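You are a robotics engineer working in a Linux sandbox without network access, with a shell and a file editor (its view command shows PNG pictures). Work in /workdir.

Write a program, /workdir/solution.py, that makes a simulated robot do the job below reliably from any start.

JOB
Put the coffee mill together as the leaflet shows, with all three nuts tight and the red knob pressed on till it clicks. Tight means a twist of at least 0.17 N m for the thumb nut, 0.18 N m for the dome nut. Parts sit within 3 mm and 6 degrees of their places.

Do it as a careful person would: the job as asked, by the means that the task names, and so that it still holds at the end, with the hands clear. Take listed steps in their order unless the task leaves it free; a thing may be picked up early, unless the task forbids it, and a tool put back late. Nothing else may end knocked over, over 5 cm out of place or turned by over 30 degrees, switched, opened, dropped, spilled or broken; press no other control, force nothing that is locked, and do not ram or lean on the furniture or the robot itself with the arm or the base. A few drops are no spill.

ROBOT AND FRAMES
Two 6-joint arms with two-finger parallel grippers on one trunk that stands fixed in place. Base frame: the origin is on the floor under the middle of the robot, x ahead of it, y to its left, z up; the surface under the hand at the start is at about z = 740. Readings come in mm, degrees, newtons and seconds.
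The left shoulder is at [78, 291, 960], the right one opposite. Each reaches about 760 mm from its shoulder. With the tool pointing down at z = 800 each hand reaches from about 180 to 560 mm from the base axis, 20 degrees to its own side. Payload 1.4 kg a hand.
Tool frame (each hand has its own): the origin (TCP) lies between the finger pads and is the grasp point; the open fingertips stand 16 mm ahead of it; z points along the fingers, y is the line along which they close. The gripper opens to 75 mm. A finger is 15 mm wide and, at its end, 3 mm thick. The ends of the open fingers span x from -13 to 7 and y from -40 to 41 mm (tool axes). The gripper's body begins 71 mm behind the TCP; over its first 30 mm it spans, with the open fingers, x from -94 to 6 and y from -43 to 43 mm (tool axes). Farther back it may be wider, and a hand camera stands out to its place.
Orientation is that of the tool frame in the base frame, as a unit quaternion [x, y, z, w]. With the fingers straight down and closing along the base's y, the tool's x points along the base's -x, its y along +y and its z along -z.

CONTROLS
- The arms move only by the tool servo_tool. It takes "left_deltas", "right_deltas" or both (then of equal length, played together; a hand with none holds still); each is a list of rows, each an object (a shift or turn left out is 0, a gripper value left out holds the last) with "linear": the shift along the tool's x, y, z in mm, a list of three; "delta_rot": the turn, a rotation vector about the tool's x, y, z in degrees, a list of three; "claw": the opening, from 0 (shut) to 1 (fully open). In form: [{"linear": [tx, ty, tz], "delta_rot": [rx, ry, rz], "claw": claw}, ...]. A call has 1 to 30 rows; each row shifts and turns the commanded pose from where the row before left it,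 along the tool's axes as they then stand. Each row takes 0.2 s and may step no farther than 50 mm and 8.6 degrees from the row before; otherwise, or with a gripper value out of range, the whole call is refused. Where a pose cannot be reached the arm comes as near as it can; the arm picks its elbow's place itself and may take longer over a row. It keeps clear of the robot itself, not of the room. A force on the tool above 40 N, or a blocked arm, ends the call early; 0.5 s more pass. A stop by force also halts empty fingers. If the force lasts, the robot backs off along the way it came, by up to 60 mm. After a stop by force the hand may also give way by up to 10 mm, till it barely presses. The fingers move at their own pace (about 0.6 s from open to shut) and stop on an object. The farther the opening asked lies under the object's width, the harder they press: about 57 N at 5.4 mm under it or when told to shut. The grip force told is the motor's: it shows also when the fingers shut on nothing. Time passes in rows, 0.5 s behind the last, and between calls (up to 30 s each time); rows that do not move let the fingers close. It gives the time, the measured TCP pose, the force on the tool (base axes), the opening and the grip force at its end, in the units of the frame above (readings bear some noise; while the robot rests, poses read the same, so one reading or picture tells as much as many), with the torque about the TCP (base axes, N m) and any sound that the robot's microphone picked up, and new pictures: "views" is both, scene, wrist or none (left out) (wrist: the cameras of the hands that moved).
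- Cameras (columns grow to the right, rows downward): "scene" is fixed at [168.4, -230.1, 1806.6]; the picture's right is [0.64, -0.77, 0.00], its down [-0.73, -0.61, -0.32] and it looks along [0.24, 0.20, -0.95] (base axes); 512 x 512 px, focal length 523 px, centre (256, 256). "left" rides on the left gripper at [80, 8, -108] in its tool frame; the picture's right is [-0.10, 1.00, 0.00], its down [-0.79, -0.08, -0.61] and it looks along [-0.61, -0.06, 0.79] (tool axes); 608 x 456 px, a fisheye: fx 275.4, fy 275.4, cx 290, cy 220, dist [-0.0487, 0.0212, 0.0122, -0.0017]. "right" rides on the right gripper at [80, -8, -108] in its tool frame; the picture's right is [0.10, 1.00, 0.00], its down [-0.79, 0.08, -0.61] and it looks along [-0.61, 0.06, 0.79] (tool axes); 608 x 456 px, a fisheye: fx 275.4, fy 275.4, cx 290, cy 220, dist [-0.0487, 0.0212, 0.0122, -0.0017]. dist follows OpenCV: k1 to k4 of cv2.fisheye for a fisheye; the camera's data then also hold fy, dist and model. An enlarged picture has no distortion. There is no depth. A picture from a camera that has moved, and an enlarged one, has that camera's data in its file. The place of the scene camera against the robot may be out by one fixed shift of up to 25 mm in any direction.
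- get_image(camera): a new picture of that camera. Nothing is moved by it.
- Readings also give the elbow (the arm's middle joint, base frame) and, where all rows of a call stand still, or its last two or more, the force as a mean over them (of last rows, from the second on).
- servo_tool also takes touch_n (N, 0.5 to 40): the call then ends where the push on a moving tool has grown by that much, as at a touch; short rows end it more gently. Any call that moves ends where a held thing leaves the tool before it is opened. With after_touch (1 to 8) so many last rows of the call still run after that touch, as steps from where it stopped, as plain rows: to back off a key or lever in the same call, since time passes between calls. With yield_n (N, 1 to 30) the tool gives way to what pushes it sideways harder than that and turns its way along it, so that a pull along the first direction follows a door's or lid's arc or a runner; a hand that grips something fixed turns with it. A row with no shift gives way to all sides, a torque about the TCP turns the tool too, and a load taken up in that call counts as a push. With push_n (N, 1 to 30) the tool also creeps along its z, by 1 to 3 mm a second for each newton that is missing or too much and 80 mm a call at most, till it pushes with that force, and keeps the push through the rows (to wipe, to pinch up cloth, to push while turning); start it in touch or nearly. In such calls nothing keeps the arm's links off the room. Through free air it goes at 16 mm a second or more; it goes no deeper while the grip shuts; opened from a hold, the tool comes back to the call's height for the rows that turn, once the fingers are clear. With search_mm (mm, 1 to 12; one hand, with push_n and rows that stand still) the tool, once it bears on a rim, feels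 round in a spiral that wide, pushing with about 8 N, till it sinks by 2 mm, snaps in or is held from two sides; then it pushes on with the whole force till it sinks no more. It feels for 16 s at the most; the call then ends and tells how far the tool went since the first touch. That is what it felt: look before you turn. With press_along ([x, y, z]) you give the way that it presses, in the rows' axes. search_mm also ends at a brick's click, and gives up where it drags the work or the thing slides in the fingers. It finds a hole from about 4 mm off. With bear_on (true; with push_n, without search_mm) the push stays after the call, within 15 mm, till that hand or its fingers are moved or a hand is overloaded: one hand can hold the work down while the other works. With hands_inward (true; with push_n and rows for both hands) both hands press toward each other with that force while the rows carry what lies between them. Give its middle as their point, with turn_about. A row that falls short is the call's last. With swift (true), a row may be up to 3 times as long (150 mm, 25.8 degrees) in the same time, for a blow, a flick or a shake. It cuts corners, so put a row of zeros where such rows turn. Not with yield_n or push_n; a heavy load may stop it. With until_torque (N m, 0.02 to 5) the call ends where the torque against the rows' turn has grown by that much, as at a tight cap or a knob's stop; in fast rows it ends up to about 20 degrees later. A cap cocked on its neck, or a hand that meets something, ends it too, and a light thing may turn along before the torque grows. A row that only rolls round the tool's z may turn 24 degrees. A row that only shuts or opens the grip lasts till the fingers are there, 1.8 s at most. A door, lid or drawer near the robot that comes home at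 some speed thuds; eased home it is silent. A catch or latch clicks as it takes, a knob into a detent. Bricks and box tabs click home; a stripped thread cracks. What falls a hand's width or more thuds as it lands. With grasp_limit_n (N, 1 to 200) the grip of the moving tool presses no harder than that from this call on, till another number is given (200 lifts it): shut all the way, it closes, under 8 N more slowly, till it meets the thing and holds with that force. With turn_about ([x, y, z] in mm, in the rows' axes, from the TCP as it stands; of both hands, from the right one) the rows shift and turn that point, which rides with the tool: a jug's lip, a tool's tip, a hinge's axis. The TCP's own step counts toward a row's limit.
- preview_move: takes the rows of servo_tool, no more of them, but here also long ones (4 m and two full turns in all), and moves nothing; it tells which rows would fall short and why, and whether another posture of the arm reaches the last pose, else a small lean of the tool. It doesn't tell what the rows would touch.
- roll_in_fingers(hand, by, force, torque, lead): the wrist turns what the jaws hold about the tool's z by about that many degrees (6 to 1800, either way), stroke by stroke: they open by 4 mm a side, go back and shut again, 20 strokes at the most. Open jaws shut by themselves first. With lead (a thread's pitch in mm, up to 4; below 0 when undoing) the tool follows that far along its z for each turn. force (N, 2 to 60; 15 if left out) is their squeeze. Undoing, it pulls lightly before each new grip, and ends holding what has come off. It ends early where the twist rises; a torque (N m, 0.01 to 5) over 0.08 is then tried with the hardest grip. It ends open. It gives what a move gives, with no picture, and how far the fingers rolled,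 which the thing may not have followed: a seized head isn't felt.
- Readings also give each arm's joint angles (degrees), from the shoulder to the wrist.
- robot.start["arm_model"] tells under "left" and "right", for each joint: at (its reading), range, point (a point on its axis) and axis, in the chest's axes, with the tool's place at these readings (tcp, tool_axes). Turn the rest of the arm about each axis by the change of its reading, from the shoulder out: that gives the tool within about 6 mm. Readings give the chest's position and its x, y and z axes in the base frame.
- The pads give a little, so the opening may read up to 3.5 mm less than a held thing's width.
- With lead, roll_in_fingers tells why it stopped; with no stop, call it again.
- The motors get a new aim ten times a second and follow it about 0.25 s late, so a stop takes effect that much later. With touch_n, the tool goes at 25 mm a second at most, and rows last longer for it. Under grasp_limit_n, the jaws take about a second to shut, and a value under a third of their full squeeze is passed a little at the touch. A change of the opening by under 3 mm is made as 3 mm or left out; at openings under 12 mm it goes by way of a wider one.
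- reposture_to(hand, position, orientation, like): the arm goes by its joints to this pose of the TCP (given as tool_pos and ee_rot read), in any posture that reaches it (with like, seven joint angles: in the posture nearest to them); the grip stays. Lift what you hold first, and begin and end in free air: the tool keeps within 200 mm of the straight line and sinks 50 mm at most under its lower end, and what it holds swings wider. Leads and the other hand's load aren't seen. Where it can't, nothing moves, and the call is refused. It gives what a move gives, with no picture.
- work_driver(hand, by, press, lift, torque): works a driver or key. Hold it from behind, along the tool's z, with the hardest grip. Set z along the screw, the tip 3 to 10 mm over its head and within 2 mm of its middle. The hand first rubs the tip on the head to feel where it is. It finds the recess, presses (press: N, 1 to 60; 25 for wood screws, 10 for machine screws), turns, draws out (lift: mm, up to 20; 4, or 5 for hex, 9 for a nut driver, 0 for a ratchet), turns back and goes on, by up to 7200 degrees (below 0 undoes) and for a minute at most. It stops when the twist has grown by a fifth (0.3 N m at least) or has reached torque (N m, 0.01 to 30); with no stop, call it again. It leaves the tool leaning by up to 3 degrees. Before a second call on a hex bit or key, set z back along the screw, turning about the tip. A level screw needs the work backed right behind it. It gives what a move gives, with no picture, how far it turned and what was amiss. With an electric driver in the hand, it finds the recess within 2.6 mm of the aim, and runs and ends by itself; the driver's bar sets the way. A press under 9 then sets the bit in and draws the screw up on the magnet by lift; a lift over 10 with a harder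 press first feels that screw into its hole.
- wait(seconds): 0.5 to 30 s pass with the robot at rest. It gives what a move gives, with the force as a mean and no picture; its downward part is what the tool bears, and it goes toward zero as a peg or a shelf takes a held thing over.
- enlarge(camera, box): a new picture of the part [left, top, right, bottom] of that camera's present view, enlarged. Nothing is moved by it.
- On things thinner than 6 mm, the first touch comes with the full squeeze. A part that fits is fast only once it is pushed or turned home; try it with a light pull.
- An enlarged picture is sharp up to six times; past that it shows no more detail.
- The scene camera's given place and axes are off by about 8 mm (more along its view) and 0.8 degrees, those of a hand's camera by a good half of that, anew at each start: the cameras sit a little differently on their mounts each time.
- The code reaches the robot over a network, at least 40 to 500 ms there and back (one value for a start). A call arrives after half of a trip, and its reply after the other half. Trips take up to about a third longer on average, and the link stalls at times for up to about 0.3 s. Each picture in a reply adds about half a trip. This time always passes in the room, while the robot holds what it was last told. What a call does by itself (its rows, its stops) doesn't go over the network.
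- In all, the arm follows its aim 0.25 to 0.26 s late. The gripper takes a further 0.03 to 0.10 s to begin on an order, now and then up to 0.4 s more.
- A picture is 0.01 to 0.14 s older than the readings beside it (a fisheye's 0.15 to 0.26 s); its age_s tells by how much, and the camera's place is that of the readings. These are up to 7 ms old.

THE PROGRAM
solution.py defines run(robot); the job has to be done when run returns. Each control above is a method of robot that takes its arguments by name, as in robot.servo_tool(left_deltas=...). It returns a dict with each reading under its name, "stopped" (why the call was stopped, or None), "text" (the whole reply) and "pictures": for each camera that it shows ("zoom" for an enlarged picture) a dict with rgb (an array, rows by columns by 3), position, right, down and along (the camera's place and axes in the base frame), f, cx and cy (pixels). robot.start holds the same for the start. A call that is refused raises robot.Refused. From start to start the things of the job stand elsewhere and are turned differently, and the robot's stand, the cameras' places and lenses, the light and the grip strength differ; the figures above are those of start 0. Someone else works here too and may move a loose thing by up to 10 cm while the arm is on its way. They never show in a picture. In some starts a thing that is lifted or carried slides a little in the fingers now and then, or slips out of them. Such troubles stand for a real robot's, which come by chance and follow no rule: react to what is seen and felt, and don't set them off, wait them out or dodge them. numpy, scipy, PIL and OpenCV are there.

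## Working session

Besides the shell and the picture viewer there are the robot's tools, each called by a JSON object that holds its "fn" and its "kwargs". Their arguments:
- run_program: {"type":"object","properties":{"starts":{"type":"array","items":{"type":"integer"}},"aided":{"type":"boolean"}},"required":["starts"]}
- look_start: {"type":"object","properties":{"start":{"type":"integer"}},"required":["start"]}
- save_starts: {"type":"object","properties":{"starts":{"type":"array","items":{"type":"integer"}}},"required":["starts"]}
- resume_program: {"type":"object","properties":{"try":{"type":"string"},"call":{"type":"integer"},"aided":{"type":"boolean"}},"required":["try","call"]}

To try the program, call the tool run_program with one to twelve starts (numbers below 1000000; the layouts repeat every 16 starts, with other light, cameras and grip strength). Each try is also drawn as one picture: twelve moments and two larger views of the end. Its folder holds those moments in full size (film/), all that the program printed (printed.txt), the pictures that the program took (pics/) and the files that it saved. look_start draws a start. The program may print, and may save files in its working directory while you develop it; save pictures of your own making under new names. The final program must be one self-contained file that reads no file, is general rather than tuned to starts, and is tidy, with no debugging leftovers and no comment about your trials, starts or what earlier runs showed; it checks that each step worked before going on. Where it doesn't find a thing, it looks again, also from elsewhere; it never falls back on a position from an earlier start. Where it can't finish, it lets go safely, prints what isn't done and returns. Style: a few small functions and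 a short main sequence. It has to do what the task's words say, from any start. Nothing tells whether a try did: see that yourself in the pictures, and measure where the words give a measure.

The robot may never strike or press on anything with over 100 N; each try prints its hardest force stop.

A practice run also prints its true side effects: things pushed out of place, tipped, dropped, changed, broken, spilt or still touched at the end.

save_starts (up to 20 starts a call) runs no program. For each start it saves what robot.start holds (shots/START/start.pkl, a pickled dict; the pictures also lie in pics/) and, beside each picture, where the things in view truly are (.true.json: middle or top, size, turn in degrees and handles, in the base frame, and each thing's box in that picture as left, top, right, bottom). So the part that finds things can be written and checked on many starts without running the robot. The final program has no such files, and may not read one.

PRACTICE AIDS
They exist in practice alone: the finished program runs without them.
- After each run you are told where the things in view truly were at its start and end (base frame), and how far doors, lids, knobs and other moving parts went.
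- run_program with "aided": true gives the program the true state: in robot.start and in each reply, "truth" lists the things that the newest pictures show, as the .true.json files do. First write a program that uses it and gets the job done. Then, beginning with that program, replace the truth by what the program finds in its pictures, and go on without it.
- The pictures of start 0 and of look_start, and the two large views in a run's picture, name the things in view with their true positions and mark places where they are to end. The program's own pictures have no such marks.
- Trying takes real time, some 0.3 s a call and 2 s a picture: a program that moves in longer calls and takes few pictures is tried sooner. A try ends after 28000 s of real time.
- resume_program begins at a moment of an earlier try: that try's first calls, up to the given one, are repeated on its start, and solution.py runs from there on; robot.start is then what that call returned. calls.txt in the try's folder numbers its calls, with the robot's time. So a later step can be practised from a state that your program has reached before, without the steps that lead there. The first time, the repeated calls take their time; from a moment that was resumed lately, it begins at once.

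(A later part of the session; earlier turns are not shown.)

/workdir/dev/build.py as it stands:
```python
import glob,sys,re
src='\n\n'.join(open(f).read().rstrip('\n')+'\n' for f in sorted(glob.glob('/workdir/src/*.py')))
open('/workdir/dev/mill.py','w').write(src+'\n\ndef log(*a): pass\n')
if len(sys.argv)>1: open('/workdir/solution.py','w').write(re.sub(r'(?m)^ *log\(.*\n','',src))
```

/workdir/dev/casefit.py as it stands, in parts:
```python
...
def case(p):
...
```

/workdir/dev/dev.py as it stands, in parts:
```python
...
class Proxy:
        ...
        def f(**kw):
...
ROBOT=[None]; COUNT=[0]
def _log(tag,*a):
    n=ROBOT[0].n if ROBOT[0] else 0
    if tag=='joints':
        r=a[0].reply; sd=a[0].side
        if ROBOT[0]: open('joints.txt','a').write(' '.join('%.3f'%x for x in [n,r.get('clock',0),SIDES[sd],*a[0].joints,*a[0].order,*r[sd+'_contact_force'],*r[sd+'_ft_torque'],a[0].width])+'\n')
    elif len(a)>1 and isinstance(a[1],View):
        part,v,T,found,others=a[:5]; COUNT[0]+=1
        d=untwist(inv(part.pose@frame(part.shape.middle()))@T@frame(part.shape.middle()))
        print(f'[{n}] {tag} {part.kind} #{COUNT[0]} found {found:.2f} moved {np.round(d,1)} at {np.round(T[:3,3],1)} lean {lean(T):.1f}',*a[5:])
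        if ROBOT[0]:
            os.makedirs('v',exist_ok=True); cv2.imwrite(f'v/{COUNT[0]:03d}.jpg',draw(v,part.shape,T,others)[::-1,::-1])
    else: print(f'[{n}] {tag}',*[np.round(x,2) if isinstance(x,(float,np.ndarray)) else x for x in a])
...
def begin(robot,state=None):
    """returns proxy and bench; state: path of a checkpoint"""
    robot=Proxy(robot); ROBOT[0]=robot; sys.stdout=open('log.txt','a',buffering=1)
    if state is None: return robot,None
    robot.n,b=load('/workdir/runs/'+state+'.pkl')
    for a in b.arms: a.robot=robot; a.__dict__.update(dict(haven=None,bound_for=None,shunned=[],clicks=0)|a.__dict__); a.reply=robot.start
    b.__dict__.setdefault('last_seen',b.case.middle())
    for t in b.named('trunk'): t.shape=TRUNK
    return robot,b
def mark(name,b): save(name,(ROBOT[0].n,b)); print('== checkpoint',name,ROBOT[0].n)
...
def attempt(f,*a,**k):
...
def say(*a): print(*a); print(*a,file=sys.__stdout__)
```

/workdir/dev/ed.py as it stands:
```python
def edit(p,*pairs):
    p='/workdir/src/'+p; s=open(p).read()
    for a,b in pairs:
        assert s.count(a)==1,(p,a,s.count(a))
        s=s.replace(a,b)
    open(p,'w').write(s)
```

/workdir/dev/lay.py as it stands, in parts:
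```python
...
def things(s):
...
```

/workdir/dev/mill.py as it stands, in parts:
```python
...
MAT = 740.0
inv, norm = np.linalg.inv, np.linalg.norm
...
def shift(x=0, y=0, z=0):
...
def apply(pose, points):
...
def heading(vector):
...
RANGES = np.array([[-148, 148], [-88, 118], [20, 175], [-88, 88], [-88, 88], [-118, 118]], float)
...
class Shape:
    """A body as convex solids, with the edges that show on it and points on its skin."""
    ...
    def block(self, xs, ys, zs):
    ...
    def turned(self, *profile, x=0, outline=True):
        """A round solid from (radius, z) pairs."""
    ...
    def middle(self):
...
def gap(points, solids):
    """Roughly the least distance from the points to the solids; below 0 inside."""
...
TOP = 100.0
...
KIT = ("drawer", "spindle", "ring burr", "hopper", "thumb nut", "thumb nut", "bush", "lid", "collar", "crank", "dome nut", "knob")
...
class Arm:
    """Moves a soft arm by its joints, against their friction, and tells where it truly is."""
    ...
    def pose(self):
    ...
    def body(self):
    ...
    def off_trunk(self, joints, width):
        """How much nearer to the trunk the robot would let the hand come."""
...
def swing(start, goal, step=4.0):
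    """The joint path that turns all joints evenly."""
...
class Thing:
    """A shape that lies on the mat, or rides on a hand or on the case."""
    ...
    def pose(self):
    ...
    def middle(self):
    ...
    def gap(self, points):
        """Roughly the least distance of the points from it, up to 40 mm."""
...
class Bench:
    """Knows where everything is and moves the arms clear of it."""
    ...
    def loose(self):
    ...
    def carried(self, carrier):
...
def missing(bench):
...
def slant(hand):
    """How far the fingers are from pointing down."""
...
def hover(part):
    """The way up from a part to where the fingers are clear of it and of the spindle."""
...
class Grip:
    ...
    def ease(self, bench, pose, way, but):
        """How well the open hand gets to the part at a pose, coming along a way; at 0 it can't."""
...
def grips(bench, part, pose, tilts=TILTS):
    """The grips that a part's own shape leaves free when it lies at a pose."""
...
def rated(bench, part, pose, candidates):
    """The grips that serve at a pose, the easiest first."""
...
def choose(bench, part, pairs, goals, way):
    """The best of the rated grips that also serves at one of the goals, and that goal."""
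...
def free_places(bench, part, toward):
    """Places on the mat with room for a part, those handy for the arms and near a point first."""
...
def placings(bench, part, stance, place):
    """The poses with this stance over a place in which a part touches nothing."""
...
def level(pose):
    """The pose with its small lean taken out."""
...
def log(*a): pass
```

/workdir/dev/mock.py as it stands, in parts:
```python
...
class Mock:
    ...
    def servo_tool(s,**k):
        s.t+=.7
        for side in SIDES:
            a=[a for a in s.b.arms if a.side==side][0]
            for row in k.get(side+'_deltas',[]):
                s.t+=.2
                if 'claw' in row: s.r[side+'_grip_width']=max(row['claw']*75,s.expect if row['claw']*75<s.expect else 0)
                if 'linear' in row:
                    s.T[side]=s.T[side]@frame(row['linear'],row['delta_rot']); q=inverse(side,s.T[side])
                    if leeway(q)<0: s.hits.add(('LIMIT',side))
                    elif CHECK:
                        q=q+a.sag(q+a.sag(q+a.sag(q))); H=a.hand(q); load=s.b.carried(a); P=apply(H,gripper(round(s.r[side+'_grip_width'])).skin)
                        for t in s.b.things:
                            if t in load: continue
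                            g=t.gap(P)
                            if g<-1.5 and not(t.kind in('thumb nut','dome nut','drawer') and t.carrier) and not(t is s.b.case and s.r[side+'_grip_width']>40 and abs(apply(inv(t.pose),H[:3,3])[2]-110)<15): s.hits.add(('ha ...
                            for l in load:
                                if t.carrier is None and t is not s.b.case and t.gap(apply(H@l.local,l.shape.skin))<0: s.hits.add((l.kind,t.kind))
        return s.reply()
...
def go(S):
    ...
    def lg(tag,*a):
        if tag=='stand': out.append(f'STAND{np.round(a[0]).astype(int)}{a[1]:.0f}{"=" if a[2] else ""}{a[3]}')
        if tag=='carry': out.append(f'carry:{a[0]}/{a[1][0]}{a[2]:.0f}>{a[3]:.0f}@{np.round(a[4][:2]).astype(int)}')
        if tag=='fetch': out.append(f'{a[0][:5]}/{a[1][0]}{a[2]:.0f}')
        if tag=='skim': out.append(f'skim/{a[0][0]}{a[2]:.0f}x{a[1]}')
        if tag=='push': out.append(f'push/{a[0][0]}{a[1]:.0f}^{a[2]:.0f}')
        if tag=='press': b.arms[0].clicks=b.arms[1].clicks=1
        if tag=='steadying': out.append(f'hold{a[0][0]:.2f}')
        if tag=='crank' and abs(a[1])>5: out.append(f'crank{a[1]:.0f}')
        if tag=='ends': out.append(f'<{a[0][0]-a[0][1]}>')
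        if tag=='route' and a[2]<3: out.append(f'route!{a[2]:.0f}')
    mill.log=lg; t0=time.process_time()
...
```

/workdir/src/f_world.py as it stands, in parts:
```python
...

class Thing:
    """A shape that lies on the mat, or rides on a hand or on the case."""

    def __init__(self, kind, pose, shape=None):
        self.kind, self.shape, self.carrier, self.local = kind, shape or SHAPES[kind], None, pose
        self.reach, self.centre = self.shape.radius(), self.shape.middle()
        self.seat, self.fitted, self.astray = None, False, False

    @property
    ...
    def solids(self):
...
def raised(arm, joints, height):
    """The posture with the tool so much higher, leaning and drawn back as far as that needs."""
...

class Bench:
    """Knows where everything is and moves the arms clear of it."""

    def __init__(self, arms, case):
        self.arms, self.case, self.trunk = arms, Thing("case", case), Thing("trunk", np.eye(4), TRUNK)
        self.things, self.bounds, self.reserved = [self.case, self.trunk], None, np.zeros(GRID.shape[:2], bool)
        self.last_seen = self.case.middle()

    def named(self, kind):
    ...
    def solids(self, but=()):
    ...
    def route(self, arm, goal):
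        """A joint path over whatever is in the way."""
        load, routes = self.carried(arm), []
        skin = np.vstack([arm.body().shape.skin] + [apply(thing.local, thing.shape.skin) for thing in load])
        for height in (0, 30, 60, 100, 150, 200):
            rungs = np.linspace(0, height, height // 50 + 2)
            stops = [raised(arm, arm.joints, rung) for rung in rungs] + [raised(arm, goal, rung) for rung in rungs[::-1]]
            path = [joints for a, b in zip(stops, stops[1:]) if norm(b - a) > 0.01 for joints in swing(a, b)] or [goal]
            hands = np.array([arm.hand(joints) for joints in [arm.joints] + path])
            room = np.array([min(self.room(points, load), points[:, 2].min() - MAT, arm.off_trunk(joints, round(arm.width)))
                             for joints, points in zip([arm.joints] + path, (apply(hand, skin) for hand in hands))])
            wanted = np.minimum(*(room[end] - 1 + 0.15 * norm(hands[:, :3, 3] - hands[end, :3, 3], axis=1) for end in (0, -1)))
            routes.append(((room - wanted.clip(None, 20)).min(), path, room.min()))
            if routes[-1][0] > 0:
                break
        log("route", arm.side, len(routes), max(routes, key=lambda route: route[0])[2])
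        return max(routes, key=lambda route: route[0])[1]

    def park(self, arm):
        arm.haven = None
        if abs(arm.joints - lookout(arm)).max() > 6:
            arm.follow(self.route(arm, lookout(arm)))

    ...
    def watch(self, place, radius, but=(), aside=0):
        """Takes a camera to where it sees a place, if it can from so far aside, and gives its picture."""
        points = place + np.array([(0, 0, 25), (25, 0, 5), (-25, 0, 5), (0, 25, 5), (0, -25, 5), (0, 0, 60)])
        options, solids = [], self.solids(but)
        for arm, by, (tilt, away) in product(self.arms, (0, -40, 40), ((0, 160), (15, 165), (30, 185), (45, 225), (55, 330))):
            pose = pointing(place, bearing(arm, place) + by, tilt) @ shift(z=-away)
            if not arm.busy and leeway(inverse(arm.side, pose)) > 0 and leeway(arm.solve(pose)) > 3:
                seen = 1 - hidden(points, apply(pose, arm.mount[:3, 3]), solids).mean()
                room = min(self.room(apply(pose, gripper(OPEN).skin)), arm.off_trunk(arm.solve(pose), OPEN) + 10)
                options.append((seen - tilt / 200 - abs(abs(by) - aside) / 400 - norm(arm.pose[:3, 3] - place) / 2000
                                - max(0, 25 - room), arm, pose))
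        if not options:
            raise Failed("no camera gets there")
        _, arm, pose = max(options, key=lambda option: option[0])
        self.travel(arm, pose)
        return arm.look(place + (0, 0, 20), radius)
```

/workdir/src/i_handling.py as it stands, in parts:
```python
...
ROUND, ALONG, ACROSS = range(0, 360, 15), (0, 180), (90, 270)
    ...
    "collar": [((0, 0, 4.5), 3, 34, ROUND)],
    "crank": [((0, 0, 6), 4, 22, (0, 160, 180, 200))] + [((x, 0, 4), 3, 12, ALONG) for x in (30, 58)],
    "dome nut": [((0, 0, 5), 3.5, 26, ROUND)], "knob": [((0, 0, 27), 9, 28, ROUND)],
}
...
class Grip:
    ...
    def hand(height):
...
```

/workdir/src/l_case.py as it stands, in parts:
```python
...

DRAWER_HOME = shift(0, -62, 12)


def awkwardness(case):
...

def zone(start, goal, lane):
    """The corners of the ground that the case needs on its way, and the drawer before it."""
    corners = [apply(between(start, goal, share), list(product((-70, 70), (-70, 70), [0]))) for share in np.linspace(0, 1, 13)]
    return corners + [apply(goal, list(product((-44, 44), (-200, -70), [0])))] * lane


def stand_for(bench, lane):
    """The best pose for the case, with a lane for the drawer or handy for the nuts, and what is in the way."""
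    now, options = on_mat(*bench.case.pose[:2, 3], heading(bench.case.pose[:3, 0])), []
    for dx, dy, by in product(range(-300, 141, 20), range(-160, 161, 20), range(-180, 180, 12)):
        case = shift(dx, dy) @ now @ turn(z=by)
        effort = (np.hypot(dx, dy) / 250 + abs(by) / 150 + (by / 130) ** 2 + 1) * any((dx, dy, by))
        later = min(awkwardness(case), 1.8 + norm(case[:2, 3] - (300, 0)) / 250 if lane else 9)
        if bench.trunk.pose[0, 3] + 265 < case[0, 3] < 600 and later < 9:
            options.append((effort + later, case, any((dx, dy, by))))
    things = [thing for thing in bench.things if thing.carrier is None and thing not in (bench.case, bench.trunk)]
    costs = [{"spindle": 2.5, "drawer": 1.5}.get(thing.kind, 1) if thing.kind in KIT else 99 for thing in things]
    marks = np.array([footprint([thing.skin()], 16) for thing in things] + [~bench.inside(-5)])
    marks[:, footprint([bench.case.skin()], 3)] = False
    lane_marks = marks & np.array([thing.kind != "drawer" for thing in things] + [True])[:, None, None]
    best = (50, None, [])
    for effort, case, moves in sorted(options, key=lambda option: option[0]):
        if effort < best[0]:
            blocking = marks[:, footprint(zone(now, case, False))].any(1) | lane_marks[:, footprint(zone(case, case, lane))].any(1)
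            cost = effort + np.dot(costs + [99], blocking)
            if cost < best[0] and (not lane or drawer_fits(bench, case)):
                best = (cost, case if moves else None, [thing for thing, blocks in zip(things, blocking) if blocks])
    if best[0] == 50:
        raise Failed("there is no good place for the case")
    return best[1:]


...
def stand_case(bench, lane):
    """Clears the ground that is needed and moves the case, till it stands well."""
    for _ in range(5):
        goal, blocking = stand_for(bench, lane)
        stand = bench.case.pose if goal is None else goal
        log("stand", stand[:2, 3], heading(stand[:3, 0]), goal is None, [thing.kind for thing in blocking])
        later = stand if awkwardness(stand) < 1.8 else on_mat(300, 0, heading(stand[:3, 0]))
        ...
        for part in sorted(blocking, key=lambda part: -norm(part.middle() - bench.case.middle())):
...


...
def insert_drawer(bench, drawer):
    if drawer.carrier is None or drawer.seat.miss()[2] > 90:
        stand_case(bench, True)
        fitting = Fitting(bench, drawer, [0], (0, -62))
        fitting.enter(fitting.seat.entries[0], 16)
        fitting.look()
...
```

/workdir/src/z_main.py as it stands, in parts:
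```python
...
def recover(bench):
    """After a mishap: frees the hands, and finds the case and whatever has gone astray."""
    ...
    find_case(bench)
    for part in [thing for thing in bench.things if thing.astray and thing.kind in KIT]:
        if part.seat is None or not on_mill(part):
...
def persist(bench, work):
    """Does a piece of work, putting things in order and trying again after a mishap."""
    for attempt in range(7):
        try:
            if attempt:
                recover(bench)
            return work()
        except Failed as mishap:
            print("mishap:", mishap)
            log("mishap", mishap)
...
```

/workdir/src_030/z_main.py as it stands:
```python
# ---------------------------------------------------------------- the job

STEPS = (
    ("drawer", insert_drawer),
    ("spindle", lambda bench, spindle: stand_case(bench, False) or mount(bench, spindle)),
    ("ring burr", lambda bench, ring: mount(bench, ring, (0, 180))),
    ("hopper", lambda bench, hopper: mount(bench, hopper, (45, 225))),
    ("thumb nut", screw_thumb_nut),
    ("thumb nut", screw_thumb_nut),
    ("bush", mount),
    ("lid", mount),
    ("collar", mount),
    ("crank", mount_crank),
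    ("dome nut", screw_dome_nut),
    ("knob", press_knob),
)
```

```bash
cd /workdir/dev; cat > t.py <<'E'
import mock,sys
from mock import *
_fetch=fetch
def fetch_(b,p,goals,way,usable):
    if p.kind==KIND:
        print(p.kind,p.pose[:3,3],heading(p.pose[:3,0]),[(t.kind,t.middle()[:2].round()) for t in b.things if norm(t.middle()-p.middle())<160])
        P=rated(b,p,p.pose,grips(b,p,p.pose)); print(len(P))
        for e,g in P[:6]: print('  ',round(e,2),g.arm.side,g.pose[:3,3].round(),slant(g.pose).round())
        for place in list(free_places(b,p,goals[0][:3,3]))[:6]:
            G=placings(b,p,level(p.pose),place); print('  place',place,len(G),choose(b,p,P,G,hover(p)) is not None)
    return _fetch(b,p,goals,way,usable)
mill.fetch=fetch_
KIND='drawer'; os.environ['N']='1'; go(7)
KIND='crank'; os.environ['N']='10'; go(14)
E
python t.py | cut -c1-320
```

```text
drawer [189.95 179.91 740.  ] -46.0 [('drawer', array([219., 208.])), ('hopper', array([363., 225.]))]
10
   1.0 left [41. 48. 39.] 0.0
   1.0 left [ -0. 103.  39.] 0.0
   0.92 left [41. 49. 40.] 8.0
   0.92 left [  1. 103.  40.] 8.0
   0.84 left [-41.  51.  40.] 16.0
   0.84 left [41. 51. 40.] 16.0
  place [412.5 112.5 740. ] 0 False
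  place [ 355. -205.  740.] 0 False
  place [ 310.  -112.5  740. ] 0 False
  place [437.5 222.5 740. ] 0 False
  place [367.5 -80.  740. ] 0 False
  place [ 357.5 -247.5  740. ] 0 False
7 STAND[302  36]-155[] skim/l0x1 STAND[301  35]-155=[] !!no grip serves for the drawer['assemble', 'insert_drawer', '__init__', 'fetch_', 'fetch', 'carry'] | sim 36 cpu 13
crank [188.59 -25.5  740.  ] 81.0 [('case', array([296., -29.])), ('drawer', array([299.,  -7.])), ('ring burr', array([297., -29.])), ('hopper', array([297., -29.])), ('crank', array([195.,  15.])), ('thumb nut', array([243., -71.]))]
0
  place [320. 115. 740.] 18 False
  place [ 302.5 -177.5  740. ] 18 False
  place [285. 120. 740.] 18 False
  place [357.5 110.  740. ] 18 False
  place [ 337.5 -182.5  740. ] 18 False
  place [392.5 105.  740. ] 18 False
14 STAND[295 -30]173[] skim/l0x1 STAND[296 -29]173=[] drawe/l0 push/l8^-119 STAND[296 -29]173=[] spind/r0 route!2 ring /l16 hoppe/l16 carry:thumb nut/r0>0@[ 302 -180] thumb/l0 <95> thumb/r0 <120> bush/l8 lid/l16 colla/r0 !!no grip serves for the crank['assemble', 'mount_crank', '__init__', 'fetch_', 'fetch', 'carry'] |
```

```bash
cd /workdir/dev; cat > t.py <<'E'
from ed import edit
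edit('l_case.py',('''DRAWER_HOME = shift(0, -62, 12)
''','''DRAWER_HOME = shift(0, -62, 12)
SUPERSTRUCTURE = Shape().turned((36, TOP), (36, 200)).block((-62, 62), (-62, 62), (TOP, 120)).block((-48, 48), (-90, 0), (12, 57))
'''),
('''def zone(start''','''def can_take(bench, part):
    return any(grip.ease(bench, part.pose, hover(part), [part]) > 0.35 for grip in grips(bench, part, part.pose))


def hemmed_in(bench, case):
    """The parts that can be taken now, but not when the mill is built up there."""
    trial = Bench(bench.arms, case)
    trial.things += [Thing("mill", case, SUPERSTRUCTURE)] + [thing for thing in bench.things[2:] if thing.carrier is None]
    return [part for part in bench.loose() if not can_take(trial, part) and can_take(bench, part)]


def zone(start'''),
('''if thing.kind in KIT else 99 for thing in things]''','''if thing.kind in KIT and can_take(bench, thing) else 99
             for thing in things]'''),
('''        log("stand", stand''','''        blocking += [part for part in hemmed_in(bench, stand) if part not in blocking]
        log("stand", stand'''),
('''        stand_case(bench, True)
''','''        stand_case(bench, True)
        bench.reserved[:] = False
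'''))
E
python t.py; python build.py
sed -i "s/if g<-1.5 and not(/if g<-1.5 and not(t.kind=='crank' and s.r[side+'_grip_width']<31 and norm(apply(inv(t.pose),H[:3,3])[:2])>50) and not(/" mock.py
(time python mock.py '(0,4,11,14)' c > mock0.txt 2>&1) 2>&1 | grep real & python mock.py '(7,12,13,10)' c > mock1.txt 2>&1; wait; cat mock0.txt mock1.txt
```

```text
real	6m38.517s
0 STAND[481  15]-86=['crank', 'thumb nut'] carry:crank/r0>0@[ 403 -146] carry:thumb nut/l0>0@[370 287] drawe/l0 push/l8^-61 STAND[281 -45]-86[] skim/l8x1 STAND[282 -45]-86=[] spind/r16 route!2 ring /l24 hoppe/l16 thumb/r0 <100> carry:thumb nut/l0>0@[257 103] thumb/r0 <95> bush/r0 lid/l8 colla/r0 crank/r0 hold0.67 crank-156 crank-62 dome /r0 <230> crank-174 carry:knob/r8>8@[ 293 -196] carry:knob/r24>54@[ 308 -192] knob/r8 | sim 1050 cpu 116
4 STAND[281 -23]-169[] skim/r0x1 STAND[282 -23]-169=[] drawe/r0 push/l12^-180 STAND[282 -23]-169=[] spind/r0 route!2 ring /l16 hoppe/l16 carry:thumb nut/r0>0@[ 297 -170] thumb/l0 <115> no thumb nut bush/r0 lid/l8 colla/r0 crank/r0 hold0.79 crank48 dome /r0 <230> crank117 carry:knob/r40>40@[ 317 -171] carry:knob/r24>54@[ 318 -170] knob/r8 | sim 879 cpu 76
11 STAND[272   5]70['thumb nut'] carry:thumb nut/r16>16@[ 395 -263] skim/r0x1 STAND[273   5]70=[] carry:drawer/l0>0@[238 140] drawe/r8 push/r4^-90 STAND[273   5]70=[] spind/l8 route!2 ring /l16 hoppe/l8 carry:thumb nut/r0>0@[395 -93] thumb/l0 <120> thumb/r0 <120> bush/r0 lid/l0 colla/r0 crank/r0 hold0.60 crank48 carry:dome nut/l16>16@[327 142] dome /l0 <230> crank162 carry:knob/r8>8@[308 148] carry:knob/l24>54@[310 150] knob/l8 | sim 1075 cpu 133
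14 STAND[295 -30]173[] skim/l0x1 STAND[296 -29]173=[] drawe/l0 push/l8^-119 STAND[296 -29]173=[] spind/r0 route!2 ring /l16 hoppe/l16 carry:thumb nut/r0>0@[ 302 -180] thumb/l0 <95> thumb/r0 <120> bush/l8 lid/l16 colla/r0 !!no grip serves for the crank['assemble', 'mount_crank', '__init__', 'fetch', 'carry'] | sim 587 cpu 70
7 STAND[302  36]-155[] skim/l0x1 STAND[301  35]-155=[] carry:drawer/l16>16@[272 177] drawe/l8 push/l12^-180 STAND[301  35]-155=[] spind/r8 route!1 ring /l24 hoppe/l8 thumb/l0 <120> thumb/l0 <70> bush/r40 lid/l0 colla/l0 crank/r16 route!-2 hold0.65 crank156 crank62 carry:dome nut/r0>0@[ 347 -107] dome /l0 <235> crank-81 carry:knob/r8>8@[ 273 -117] carry:knob/r24>54@[ 275 -135] route!-0 knob/l8 | sim 1082 cpu 119
12 STAND[294  36]89['ring burr'] carry:ring burr/r0>0@[ 312 -205] skim/r8x1 STAND[295  36]89=[] drawe/l8 push/l4^-90 STAND[295  36]89=[] spind/r0 route!1 ring /r16 hoppe/l8 carry:thumb nut/r0>0@[ 342 -112] thumb/l0 <120> thumb/r0 <105> bush/r8 lid/l32 colla/r8 crank/r0 hold0.63 crank168 crank67 dome /l0 <235> crank162 carry:knob/r42>36@[ 458 -262] knob/r24 | sim 1055 cpu 105
13 STAND[399 161]31[] skim/l0x1 STAND[399 160]31=[] drawe/l16 push/r8^-61 STAND[399 160]31=[] spind/l24 route!2 ring /l24 hoppe/l8 thumb/l0 <105> carry:thumb nut/l24>24@[370 315] thumb/l0 <85> bush/l16 lid/l0 colla/l40 crank/l0 hold0.78 crank-48 dome /l0 <235> crank108 knob/l48 | sim 881 cpu 78
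10 STAND[444  62]-122[] skim/l16x1 STAND[444  61]-122=[] drawe/l8 push/l12^-180 STAND[384 161]-146['hopper'] carry:hopper/l0>0@[460 298] skim/l0x1 STAND[384 160]-146=[] spind/l0 route!2 ring /l32 hoppe/l8 thumb/l0 <110> carry:thumb nut/r48>48@[330 295] thumb/l0 <85> bush/l8 lid/l0 colla/l0 crank/l0 hold0.74 crank96 carry:dome nut/r16>16@[258  82] dome /l0 route!-4 <235> crank-6 carry:knob/r0>0@[264  58] carry:knob/l42>36@[262  58] knob/l8 | sim 1071 cpu 102
```

```bash
cd /workdir/dev; cat > t.py <<'E'
from ed import edit
edit('i_handling.py',('''+ [((x, 0, 4), 3, 12, ALONG) for x in (30, 58)],''','''+ [((x, 0, 4), 3, 12, ALONG) for x in (30, 58)]
    + [((82, 0, 18), 7, 6, range(0, 360, 30))],'''))
E
python t.py; python build.py; cat > t.py <<'E'
import mock,sys
from mock import *
_route=Bench.route
def route(self,arm,goal):
    path=_route(self,arm,goal); load=self.carried(arm)
    skin = np.vstack([arm.body().shape.skin] + [apply(thing.local, thing.shape.skin) for thing in load])
    R=[]
    for q in [arm.joints]+path:
        P=apply(arm.hand(q),skin); R.append(min([(t.gap(P),t.kind) for t in self.things+[a.body() for a in self.arms if a.busy] if t not in load]+[(P[:,2].min()-MAT,'mat'),(arm.off_trunk(q,round(arm.width)),'off')]))
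    if min(R)[0]<0.5: print([f.name for f in traceback.extract_stack()][-5:-1],arm.side,np.round(arm.joints),np.round(goal),arm.width,' '.join(f'{a:.0f}{k[:3]}' for a,k in R if a<30))
    return path
Bench.route=route
for S in eval(sys.argv[1]): go(S)
E
python t.py '(14,10)' > mock0.txt 2>&1 & python t.py '(7,8)' > mock1.txt 2>&1; wait; cat mock0.txt mock1.txt
```

```text
14 STAND[295 -30]173['crank'] carry:crank/r16>16@[ 279 -204] skim/l0x1 STAND[296 -29]173=[] drawe/l0 push/l8^-119 STAND[296 -29]173=[] spind/r0 route!2 ring /l16 hoppe/l16 carry:thumb nut/r0>0@[275 122] thumb/l0 <95> thumb/r0 <120> bush/l8 lid/l16 colla/r0 crank/r0 hold0.80 crank36 carry:dome nut/r16>16@[315 118] dome /r0 <230> crank84 knob/r48 | sim 955 cpu 92
['assemble', 'screw_dome_nut', 'fork', 'travel'] right [-20.  -5.  95.  80.   0.   0.] [ 67.  15. 139. -60. -27.  -3.] 42.00000000000001 26han 15han 4han -1han -4han -4han 2han 4han 8han 8han 13han
10 STAND[444  62]-122[] skim/l16x1 STAND[444  61]-122=[] drawe/l8 push/l12^-180 STAND[384 161]-146['hopper'] carry:hopper/l0>0@[460 298] skim/l0x1 STAND[384 160]-146=[] spind/l0 route!2 ring /l32 hoppe/l8 thumb/l0 <110> carry:thumb nut/r48>48@[330 295] thumb/l0 <85> bush/l8 lid/l0 colla/l0 crank/l0 hold0.74 crank96 carry:dome nut/r16>16@[258  82] dome /l0 route!-4 <235> crank-6 carry:knob/r0>0@[264  58] carry:knob/l42>36@[262  58] knob/l8 | sim 1071 cpu 101
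['assemble', 'mount_crank', '__init__', 'travel'] right [ 14.  26. 130.  39.   7. -24.] [  42.   21.   88.   65.   16. -113.] 22 16kno 15kno 18kno 17tru 15tru 21tru 21tru 28tru 28cas 18cas 7cas 3cas -2thu 5thu 14thu 7lid -1lid 4col 1col 2spi 1spi 12spi
['fetch', 'carry', 'set_down', 'travel'] right [ 11.  19. 146.  14.  24. -97.] [ 16.   6. 164. -26.  44.  44.] 28 20mat 23off 17off 13off 7off 6off 1off 1off 2off 2off 2off 1off -0off 1off 7off 15off 23off 25mat
7 STAND[302  36]-155[] skim/l0x1 STAND[301  35]-155=[] carry:drawer/l16>16@[272 177] drawe/l8 push/l12^-180 STAND[301  35]-155=[] spind/r8 route!1 ring /l24 hoppe/l8 thumb/l0 <120> thumb/l0 <70> bush/r40 lid/l0 colla/l0 crank/r16 route!-2 hold0.65 crank156 crank62 carry:dome nut/r0>0@[ 347 -107] dome /l0 <235> crank-81 carry:knob/r8>8@[ 273 -117] carry:knob/r24>54@[ 275 -135] route!-0 knob/l8 | sim 1082 cpu 112
8 STAND[270 -67]170['thumb nut'] carry:thumb nut/r0>0@[ 325 -245] skim/r0x1 STAND[271 -68]170=[] drawe/l0 push/l8^-119 STAND[271 -68]170=[] spind/r0 route!2 ring /l24 hoppe/l16 carry:thumb nut/r0>0@[260  82] thumb/l0 <105> thumb/r0 <110> bush/r0 lid/l16 colla/r48 crank/r0 hold1.00 dome /r0 <235> crank105 carry:knob/r24>54@[ 320 -228] knob/r8 | sim 935 cpu 88
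```

```bash
cd /workdir/dev; cat > t4.py <<'E'
from ed import edit
s=open('/workdir/src/f_world.py').read()
a=s.index('        for height in (0, 30, 60, 100, 150, 200):'); b=s.index('    def park(')
edit('f_world.py',(s[a:b],'''        for path in detours(arm, goal):
            hands = np.array([arm.hand(joints) for joints in [arm.joints] + path])
            room = np.array([min(self.room(points, load), points[:, 2].min() - MAT, arm.off_trunk(joints, round(arm.width)))
                             for joints, points in zip([arm.joints] + path, (apply(hand, skin) for hand in hands))])
            wanted = np.minimum(*(room[end] - 1 + 0.15 * norm(hands[:, :3, 3] - hands[end, :3, 3], axis=1) for end in (0, -1)))
            wanted = wanted.clip(None, 20)
            routes.append((((wanted - room) / wanted.clip(3)).max(), path, room.min()))
            shortfall, best, least = min(routes, key=lambda route: route[0])
            if shortfall < max(0, len(routes) - 5) / 60:
                break
        log("route", arm.side, len(routes), least, shortfall)
        return best

'''),('''class Bench:''','''def detours(arm, goal):
    """Joint paths to a goal: ever higher ones, and then ones that swerve at random."""
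    chance = np.random.default_rng(0)
    for count, height in enumerate([0, 30, 60, 100, 150, 200] + [30, 60, 100, 150] * 10):
        rungs = np.linspace(0, height, height // 50 + 2)
        up, down = [raised(arm, arm.joints, rung) for rung in rungs], [raised(arm, goal, rung) for rung in rungs[::-1]]
        swerve = ((up[-1] + down[0]) / 2 + chance.normal(0, 16, 6)).clip(RANGES[:, 0] + 3, RANGES[:, 1] - 3)
        stops = up + [swerve] * (count > 5) + down
        yield [joints for a, b in zip(stops, stops[1:]) if norm(b - a) > 0.01 for joints in swing(a, b)] or [goal]


class Bench:'''))
E
python t4.py; python build.py; sed -i "s/if tag=='route' and a\[2\]<3: out.append(f'route!{a\[2\]:.0f}')/if tag=='route' and (a[2]<1 or a[1]>6): out.append(f'route{a[1]}!{a[2]:.0f}\/{a[3]:.1f}')/" mock.py
python t.py '(10,)' > mock0.txt 2>&1 & python t.py '(7,)' > mock1.txt 2>&1; wait; cat mock0.txt mock1.txt
```

```text
10 STAND[444  62]-122[] skim/l16x1 STAND[444  61]-122=[] drawe/l8 route18!12/0.2 push/l12^-180 STAND[384 161]-146['hopper'] carry:hopper/l0>0@[460 298] route13!14/0.1 skim/l0x1 STAND[384 160]-146=[] spind/l0 ring /l32 route10!12/0.1 hoppe/l8 route18!11/0.2 thumb/l0 <110> carry:thumb nut/r48>48@[330 295] route30!10/0.4 thumb/l0 route26!12/0.3 <85> bush/l8 lid/l0 colla/l0 crank/l0 hold0.74 crank96 carry:dome nut/r16>16@[258  82] route28!12/0.4 dome /l0 route24!11/0.3 route8!19/0.0 route8!11/0.0 route46!1/1.0 <235> route7!16/0.0 crank-6 carry:knob/r0>0@[264  58] route33!8/0.5 carry:knob/l42>36@[262  58] route35!7/0.5 route30!8/0.4 route31!7/0.3 knob/l8 route13!13/0.1 route22!13/0.3 | sim 1066 cpu 123
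7 STAND[302  36]-155[] skim/l0x1 STAND[301  35]-155=[] carry:drawer/l16>16@[272 177] route22!10/0.3 drawe/l8 route32!10/0.4 push/l12^-180 STAND[301  35]-155=[] spind/r8 ring /l24 hoppe/l8 thumb/l0 <120> thumb/l0 <70> bush/r40 lid/l0 colla/l0 route10!15/0.1 route8!12/0.0 crank/r16 route46!1/1.0 hold0.65 crank156 crank62 carry:dome nut/r0>0@[ 347 -107] route25!8/0.3 dome /l0 route20!13/0.2 route27!12/0.2 <235> crank-81 carry:knob/r8>8@[ 273 -117] carry:knob/r24>54@[ 275 -135] route17!20/-0.1 knob/l8 | sim 1077 cpu 121
```

```bash
cd /workdir/dev; sed -i 's/if min(R)\[0\]<0.5:/if min(R)[0]<9 and min(R)[0]<min(R[0][0],R[-1][0])-2:/' t.py; python t.py '(10,)' > mock0.txt 2>&1 & python t.py '(7,)' > mock1.txt 2>&1; wait; cat mock0.txt mock1.txt | grep -v STAND
```

```text
['assemble', 'screw_dome_nut', 'fork', 'travel'] right [-20.  -5.  95.  80.   0.   0.] [ 67.  15. 139. -60. -27.  -3.] 42.00000000000001 17han 6han 3han 2han 2han 1han 4han 8han 10han 13han
['assemble', 'mount_crank', '__init__', 'travel'] right [ 14.  26. 130.  39.   7. -24.] [  42.   21.   88.   65.   16. -113.] 22 16kno 16tru 1tru 3tru 13tru 27col 14spi 13spi 23spi 27spi 12spi
```

```bash
cd /workdir/dev; cat > t4.py <<'E'
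from ed import edit
edit('f_world.py',('''    for count, height in enumerate([0, 30, 60, 100, 150, 200] + [30, 60, 100, 150] * 10):
        rungs = np.linspace(0, height, height // 50 + 2)
        up, down = [raised(arm, arm.joints, rung) for rung in rungs], [raised(arm, goal, rung) for rung in rungs[::-1]]
        swerve = ((up[-1] + down[0]) / 2 + chance.normal(0, 16, 6)).clip(RANGES[:, 0] + 3, RANGES[:, 1] - 3)
        stops = up + [swerve] * (count > 5) + down
''','''    for count in range(50):
        heights = [HEIGHTS[count]] * 2 if count < len(HEIGHTS) else chance.choice(HEIGHTS, 2)
        up, down = ([raised(arm, end, rung) for rung in np.linspace(0, height, height // 50 + 2)]
                    for end, height in zip((arm.joints, goal), heights))
        swerve = ((up[-1] + down[-1]) / 2 + chance.normal(0, 16, 6)).clip(RANGES[:, 0] + 3, RANGES[:, 1] - 3)
        stops = up + [swerve] * (count >= len(HEIGHTS)) + down[::-1]
'''),('''class Thing:''','''HEIGHTS = (0, 30, 60, 100, 150, 200)


class Thing:'''),
('max(0, len(routes) - 5) / 60','(len(routes) >= len(HEIGHTS)) * (0.2 + len(routes) / 150)'))
E
python t4.py; python build.py; python t.py '(10,)' > mock0.txt 2>&1 & python t.py '(7,)' > mock1.txt 2>&1; wait; cat mock0.txt mock1.txt
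```

```text
['assemble', 'screw_dome_nut', 'fork', 'travel'] right [-20.  -5.  95.  80.   0.   0.] [ 67.  15. 139. -60. -27.  -3.] 42.00000000000001 25off 12off 14off 19off 24off 30off 23han 13han 14han 11han 3han 4han 8han 10han 13han
10 STAND[444  62]-122[] skim/l16x1 STAND[444  61]-122=[] drawe/l8 push/l12^-180 STAND[384 161]-146['hopper'] carry:hopper/l0>0@[460 298] skim/l0x1 STAND[384 160]-146=[] spind/l0 ring /l32 hoppe/l8 thumb/l0 <110> carry:thumb nut/r48>48@[330 295] route31!10/0.4 thumb/l0 route21!12/0.3 <85> bush/l8 lid/l0 colla/l0 crank/l0 hold0.74 crank96 carry:dome nut/r16>16@[258  82] route27!12/0.4 dome /l0 route16!11/0.3 route50!3/0.8 <235> crank-6 carry:knob/r0>0@[264  58] route40!8/0.5 carry:knob/l42>36@[262  58] route33!7/0.4 route33!8/0.4 route38!7/0.5 knob/l8 route18!12/0.3 | sim 1070 cpu 137
7 STAND[302  36]-155[] skim/l0x1 STAND[301  35]-155=[] carry:drawer/l16>16@[272 177] route12!10/0.3 drawe/l8 route36!10/0.4 push/l12^-180 STAND[301  35]-155=[] spind/r8 ring /l24 hoppe/l8 thumb/l0 <120> thumb/l0 <70> bush/r40 lid/l0 colla/l0 crank/r16 route31!12/0.4 hold0.65 crank156 crank62 carry:dome nut/r0>0@[ 347 -107] route20!8/0.3 dome /l0 route31!12/0.3 <235> crank-81 carry:knob/r8>8@[ 273 -117] carry:knob/r24>54@[ 275 -135] route10!18/0.1 knob/l8 | sim 1077 cpu 133
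```

```bash
cd /workdir/dev; cat > t4.py <<'E'
from ed import edit
edit('f_world.py',('(len(routes) >= len(HEIGHTS)) * (0.2 + len(routes) / 150)','0.5 * (len(routes) >= len(HEIGHTS))'),
('        self.last_seen = self.case.middle()\n','        self.last_seen, self.mishaps = self.case.middle(), 0\n'),
('''        options, solids = [], self.solids(but)
''','''        options, solids, aside = [], self.solids(but), (aside + 40 * self.mishaps) % 80
'''))
edit('z_main.py',('''    for attempt in range(7):
        try:
            if attempt:
                recover(bench)
            return work()
        except Failed as mishap:
''','''    for bench.mishaps in range(7):
        try:
            if bench.mishaps:
                recover(bench)
            return work()
        except (Failed, ValueError) as mishap:
'''),('if thing.astray and thing.kind in KIT]','if thing.astray and thing.kind in KIT and not thing.fitted]'))
E
python t4.py; python build.py
python - <<'E'
s=open('dev.py').read()
s=s.replace("    elif len(a)>1 and isinstance(a[1],View):","""    elif tag=='done':
        if ROBOT[0]: mark(str(sum(t.fitted for t in a[1].things)),a[1]); print('== done',a[0],'clock',ROBOT[0].last.get('clock'))
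    elif tag=='mishap':
        tb=traceback.extract_tb(a[0].__traceback__); say(f'[{n}] !!',a[0],'<'+' '.join(f.name for f in tb[2:])+'>')
        if not isinstance(a[0],Failed): print(traceback.format_exc())
    elif len(a)>1 and isinstance(a[1],View):""")
s=s.replace("b.__dict__.setdefault('last_seen',b.case.middle())","b.__dict__.setdefault('last_seen',b.case.middle()); b.mishaps=0")
s+='''
def full(robot):
    robot,_=begin(robot); _s=mill.survey; first=[1]
    def survey(b,*a):
        _s(b,*a)
        if first: first.pop(); mark('0',b); missing(b) and say('missing',missing(b))
    mill.survey=survey
    _note=Arm.note
    def note(s,r):
        _note(s,r)
        if any('sound' in k for k in r) or 'microphone' in r['text']: print(f'[{robot.n}] SOUND',[(k,v) for k,v in r.items() if 'ound' in k],r['text'][-200:].replace('\\n',' '))
    Arm.note=note
    attempt(mill.run,robot); say(open('log.txt').read().strip().split('\\n')[-1][:100] if 0 else [l for l in open('log.txt') if l.startswith(('Stopped','The mill'))],'cpu',round(time.process_time()))
'''
open('dev.py','w').write(s)
E
cat > ../solution.py <<'E'
import sys; sys.path.insert(0,'/workdir/dev')
from dev import *
def run(robot): full(robot)
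E
N=2 python mock.py '(3,)'; df -h /workdir | tail -1
```

```text
3 STAND[ 389 -130]-134['dome nut'] carry:dome nut/l0>0@[290 150] skim/r0x1 STAND[ 390 -130]-134=[] drawe/r0 push/r4^-90 STAND[ 390 -130]-134=[] spind/r0 | sim 189 cpu 37
/dev/vda        252G  3.3G   78G   4% /
```

```bash
cd /workdir; cat solution.py; ls; wc -l src/*.py; cat dev/dev.py; cat dev/build.py
```

```text
import sys; sys.path.insert(0,'/workdir/dev')
from dev import *
def run(robot): full(robot)
dev
pics
runs
shots
solution.py
src
src_030
src_bak1
start0
   157 src/a_geometry.py
   281 src/b_vision.py
    99 src/c_parts.py
   205 src/d_arm.py
    60 src/e_calibration.py
   156 src/f_world.py
    65 src/g_survey.py
   210 src/h_finding.py
   302 src/i_handling.py
   191 src/j_fitting.py
   148 src/k_screwing.py
   186 src/l_case.py
   170 src/m_crank.py
   131 src/z_main.py
  2361 total
"""development harness: counts calls, logs views, saves states"""
import sys,os,pickle,time,subprocess
os.environ['OMP_NUM_THREADS']=os.environ['OPENBLAS_NUM_THREADS']='1'
sys.path.insert(0,'/workdir/dev')
if 'runs' not in os.getcwd(): subprocess.run([sys.executable,'/workdir/dev/build.py'])
import mill
from mill import *
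cv2.setNumThreads(1)
np.set_printoptions(precision=2,suppress=True,linewidth=220)
class Proxy:
    def __init__(s,robot): s.robot=robot; s.start=robot.start; s.n=0; s.Refused=robot.Refused; s.truth={}; s.see(robot.start)
    def see(s,r):
        for t in r.get('truth') or []: s.truth.setdefault(t['name'],{})[0 if t['name']!='thumb nut' else tuple(t['centre'])]=t
    def __getattr__(s,k):
        if k.startswith('__') or k=='robot': raise AttributeError(k)
        def f(**kw):
            r=getattr(s.robot,k)(**kw); s.n+=1; s.see(r); s.last=r; return r
        return f
    def __getstate__(s): return dict(n=s.n,truth=s.truth,start=None)
    def __setstate__(s,d): s.__dict__.update(d)
def _vstate(s):
    d=dict(s.__dict__); d['rgb']=cv2.imencode('.png',d['rgb'])[1]; d.pop('vivid'); d['grains']={}; d['copies']={}; return d
def _vset(s,d):
    View.__init__(s,dict(rgb=cv2.imdecode(d.pop('rgb'),1),f=0,cx=0,cy=0),None); s.__dict__.update(d)
View.__getstate__=_vstate; View.__setstate__=_vset
def save(name,obj): pickle.dump(obj,open(name+'.pkl','wb'))
def load(path): return pickle.load(open(path,'rb'))
def draw(v,shape,T,others=(),im=None):
    if im is None: im=(255*(v.rgb[:,:,::-1]/255.)**.7).astype(np.uint8).copy()
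    P,u,n=v.edges(shape,T,others)
    if len(u):
        e,w=v.match(u,n,2)
        for p,ee,ww in zip(u,e,w): cv2.circle(im,tuple((p*16).astype(int)),12,(0,255,0) if abs(ee)<1.5 and ww>.3 else(255,0,255),-1,cv2.LINE_AA,4)
    return im
def plain(v): return (255*(v.rgb[::-1,::-1,::-1]/255.)**.7).astype(np.uint8).copy()
NAMES={'case':'mill case','drawer':'grounds drawer','spindle':'burr spindle','ring burr':'ring burr','hopper':'copper hopper','bush':'bearing bush','lid':'hopper lid','collar':'notched collar','crank':'mill crank','thumb nut':'thumb nut','dome nut':'dome nut','knob':'crank knob'}
def true_pose(name,t): return on_mat(*t['centre'][:2],t['yaw'])@shift(*{'drawer':(0,-39),'crank':(-41,0)}.get(name,(0,0)))
def _tstate(s):
    d=dict(s.__dict__)
    if s.kind in SHAPES: d['shape']=None
    return d
def _tset(s,d):
    s.__dict__.update(dict(seat=None,astray=False)|d)
    if s.shape is None: s.shape=SHAPES[s.kind]
Thing.__getstate__=_tstate; Thing.__setstate__=_tset
ROBOT=[None]; COUNT=[0]
def _log(tag,*a):
    n=ROBOT[0].n if ROBOT[0] else 0
    if tag=='joints':
        r=a[0].reply; sd=a[0].side
        if ROBOT[0]: open('joints.txt','a').write(' '.join('%.3f'%x for x in [n,r.get('clock',0),SIDES[sd],*a[0].joints,*a[0].order,*r[sd+'_contact_force'],*r[sd+'_ft_torque'],a[0].width])+'\n')
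    elif tag=='done':
        if ROBOT[0]: mark(str(sum(t.fitted for t in a[1].things)),a[1]); print('== done',a[0],'clock',ROBOT[0].last.get('clock'))
    elif tag=='mishap':
        tb=traceback.extract_tb(a[0].__traceback__); say(f'[{n}] !!',a[0],'<'+' '.join(f.name for f in tb[2:])+'>')
        if not isinstance(a[0],Failed): print(traceback.format_exc())
    elif len(a)>1 and isinstance(a[1],View):
        part,v,T,found,others=a[:5]; COUNT[0]+=1
        d=untwist(inv(part.pose@frame(part.shape.middle()))@T@frame(part.shape.middle()))
        print(f'[{n}] {tag} {part.kind} #{COUNT[0]} found {found:.2f} moved {np.round(d,1)} at {np.round(T[:3,3],1)} lean {lean(T):.1f}',*a[5:])
        if ROBOT[0]:
            os.makedirs('v',exist_ok=True); cv2.imwrite(f'v/{COUNT[0]:03d}.jpg',draw(v,part.shape,T,others)[::-1,::-1])
    else: print(f'[{n}] {tag}',*[np.round(x,2) if isinstance(x,(float,np.ndarray)) else x for x in a])
mill.log=log=_log
def begin(robot,state=None):
    """returns proxy and bench; state: path of a checkpoint"""
    robot=Proxy(robot); ROBOT[0]=robot; sys.stdout=open('log.txt','a',buffering=1)
    if state is None: return robot,None
    robot.n,b=load('/workdir/runs/'+state+'.pkl')
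    for a in b.arms: a.robot=robot; a.__dict__.update(dict(haven=None,bound_for=None,shunned=[],clicks=0)|a.__dict__); a.reply=robot.start
    b.__dict__.setdefault('last_seen',b.case.middle()); b.mishaps=0
    for t in b.named('trunk'): t.shape=TRUNK
    return robot,b
def mark(name,b): save(name,(ROBOT[0].n,b)); print('== checkpoint',name,ROBOT[0].n)
def peek(name,arm,place=None,radius=0):
    v=arm.look(place,radius); os.makedirs('v',exist_ok=True); cv2.imwrite(f'v/{name}.jpg',plain(v)); return v
def _astate(s):
    d=dict(s.__dict__); d['reply']=None; d['lens']={k:(v if k!='rgb' else np.zeros((456,608,3),np.uint8)[:456]) for k,v in d['lens'].items()}; return d
Arm.__getstate__=_astate
import traceback
def attempt(f,*a,**k):
    try: f(*a,**k); return True
    except Exception as e: print('!!',traceback.format_exc()); say('!!',ROBOT[0].n,repr(e)); return False
def brief(r,side): return {k:v for k,v in r.items() if k not in('text','pictures','truth') and not k.startswith(('chest','left' if side=='right' else 'right')) and 'elbow' not in k}
START=int(os.getcwd().split('start')[-1]) if 'start' in os.getcwd() else -1
def say(*a): print(*a); print(*a,file=sys.__stdout__)

def full(robot):
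    robot,_=begin(robot); _s=mill.survey; first=[1]
    def survey(b,*a):
        _s(b,*a)
        if first: first.pop(); mark('0',b); missing(b) and say('missing',missing(b))
    mill.survey=survey
    _note=Arm.note
    def note(s,r):
        _note(s,r)
        if any('sound' in k for k in r) or 'microphone' in r['text']: print(f'[{robot.n}] SOUND',[(k,v) for k,v in r.items() if 'ound' in k],r['text'][-200:].replace('\n',' '))
    Arm.note=note
    attempt(mill.run,robot); say(open('log.txt').read().strip().split('\n')[-1][:100] if 0 else [l for l in open('log.txt') if l.startswith(('Stopped','The mill'))],'cpu',round(time.process_time()))
import glob,sys,re
src='\n\n'.join(open(f).read().rstrip('\n')+'\n' for f in sorted(glob.glob('/workdir/src/*.py')))
open('/workdir/dev/mill.py','w').write(src+'\n\ndef log(*a): pass\n')
if len(sys.argv)>1: open('/workdir/solution.py','w').write(re.sub(r'(?m)^ *log\(.*\n','',src))
```

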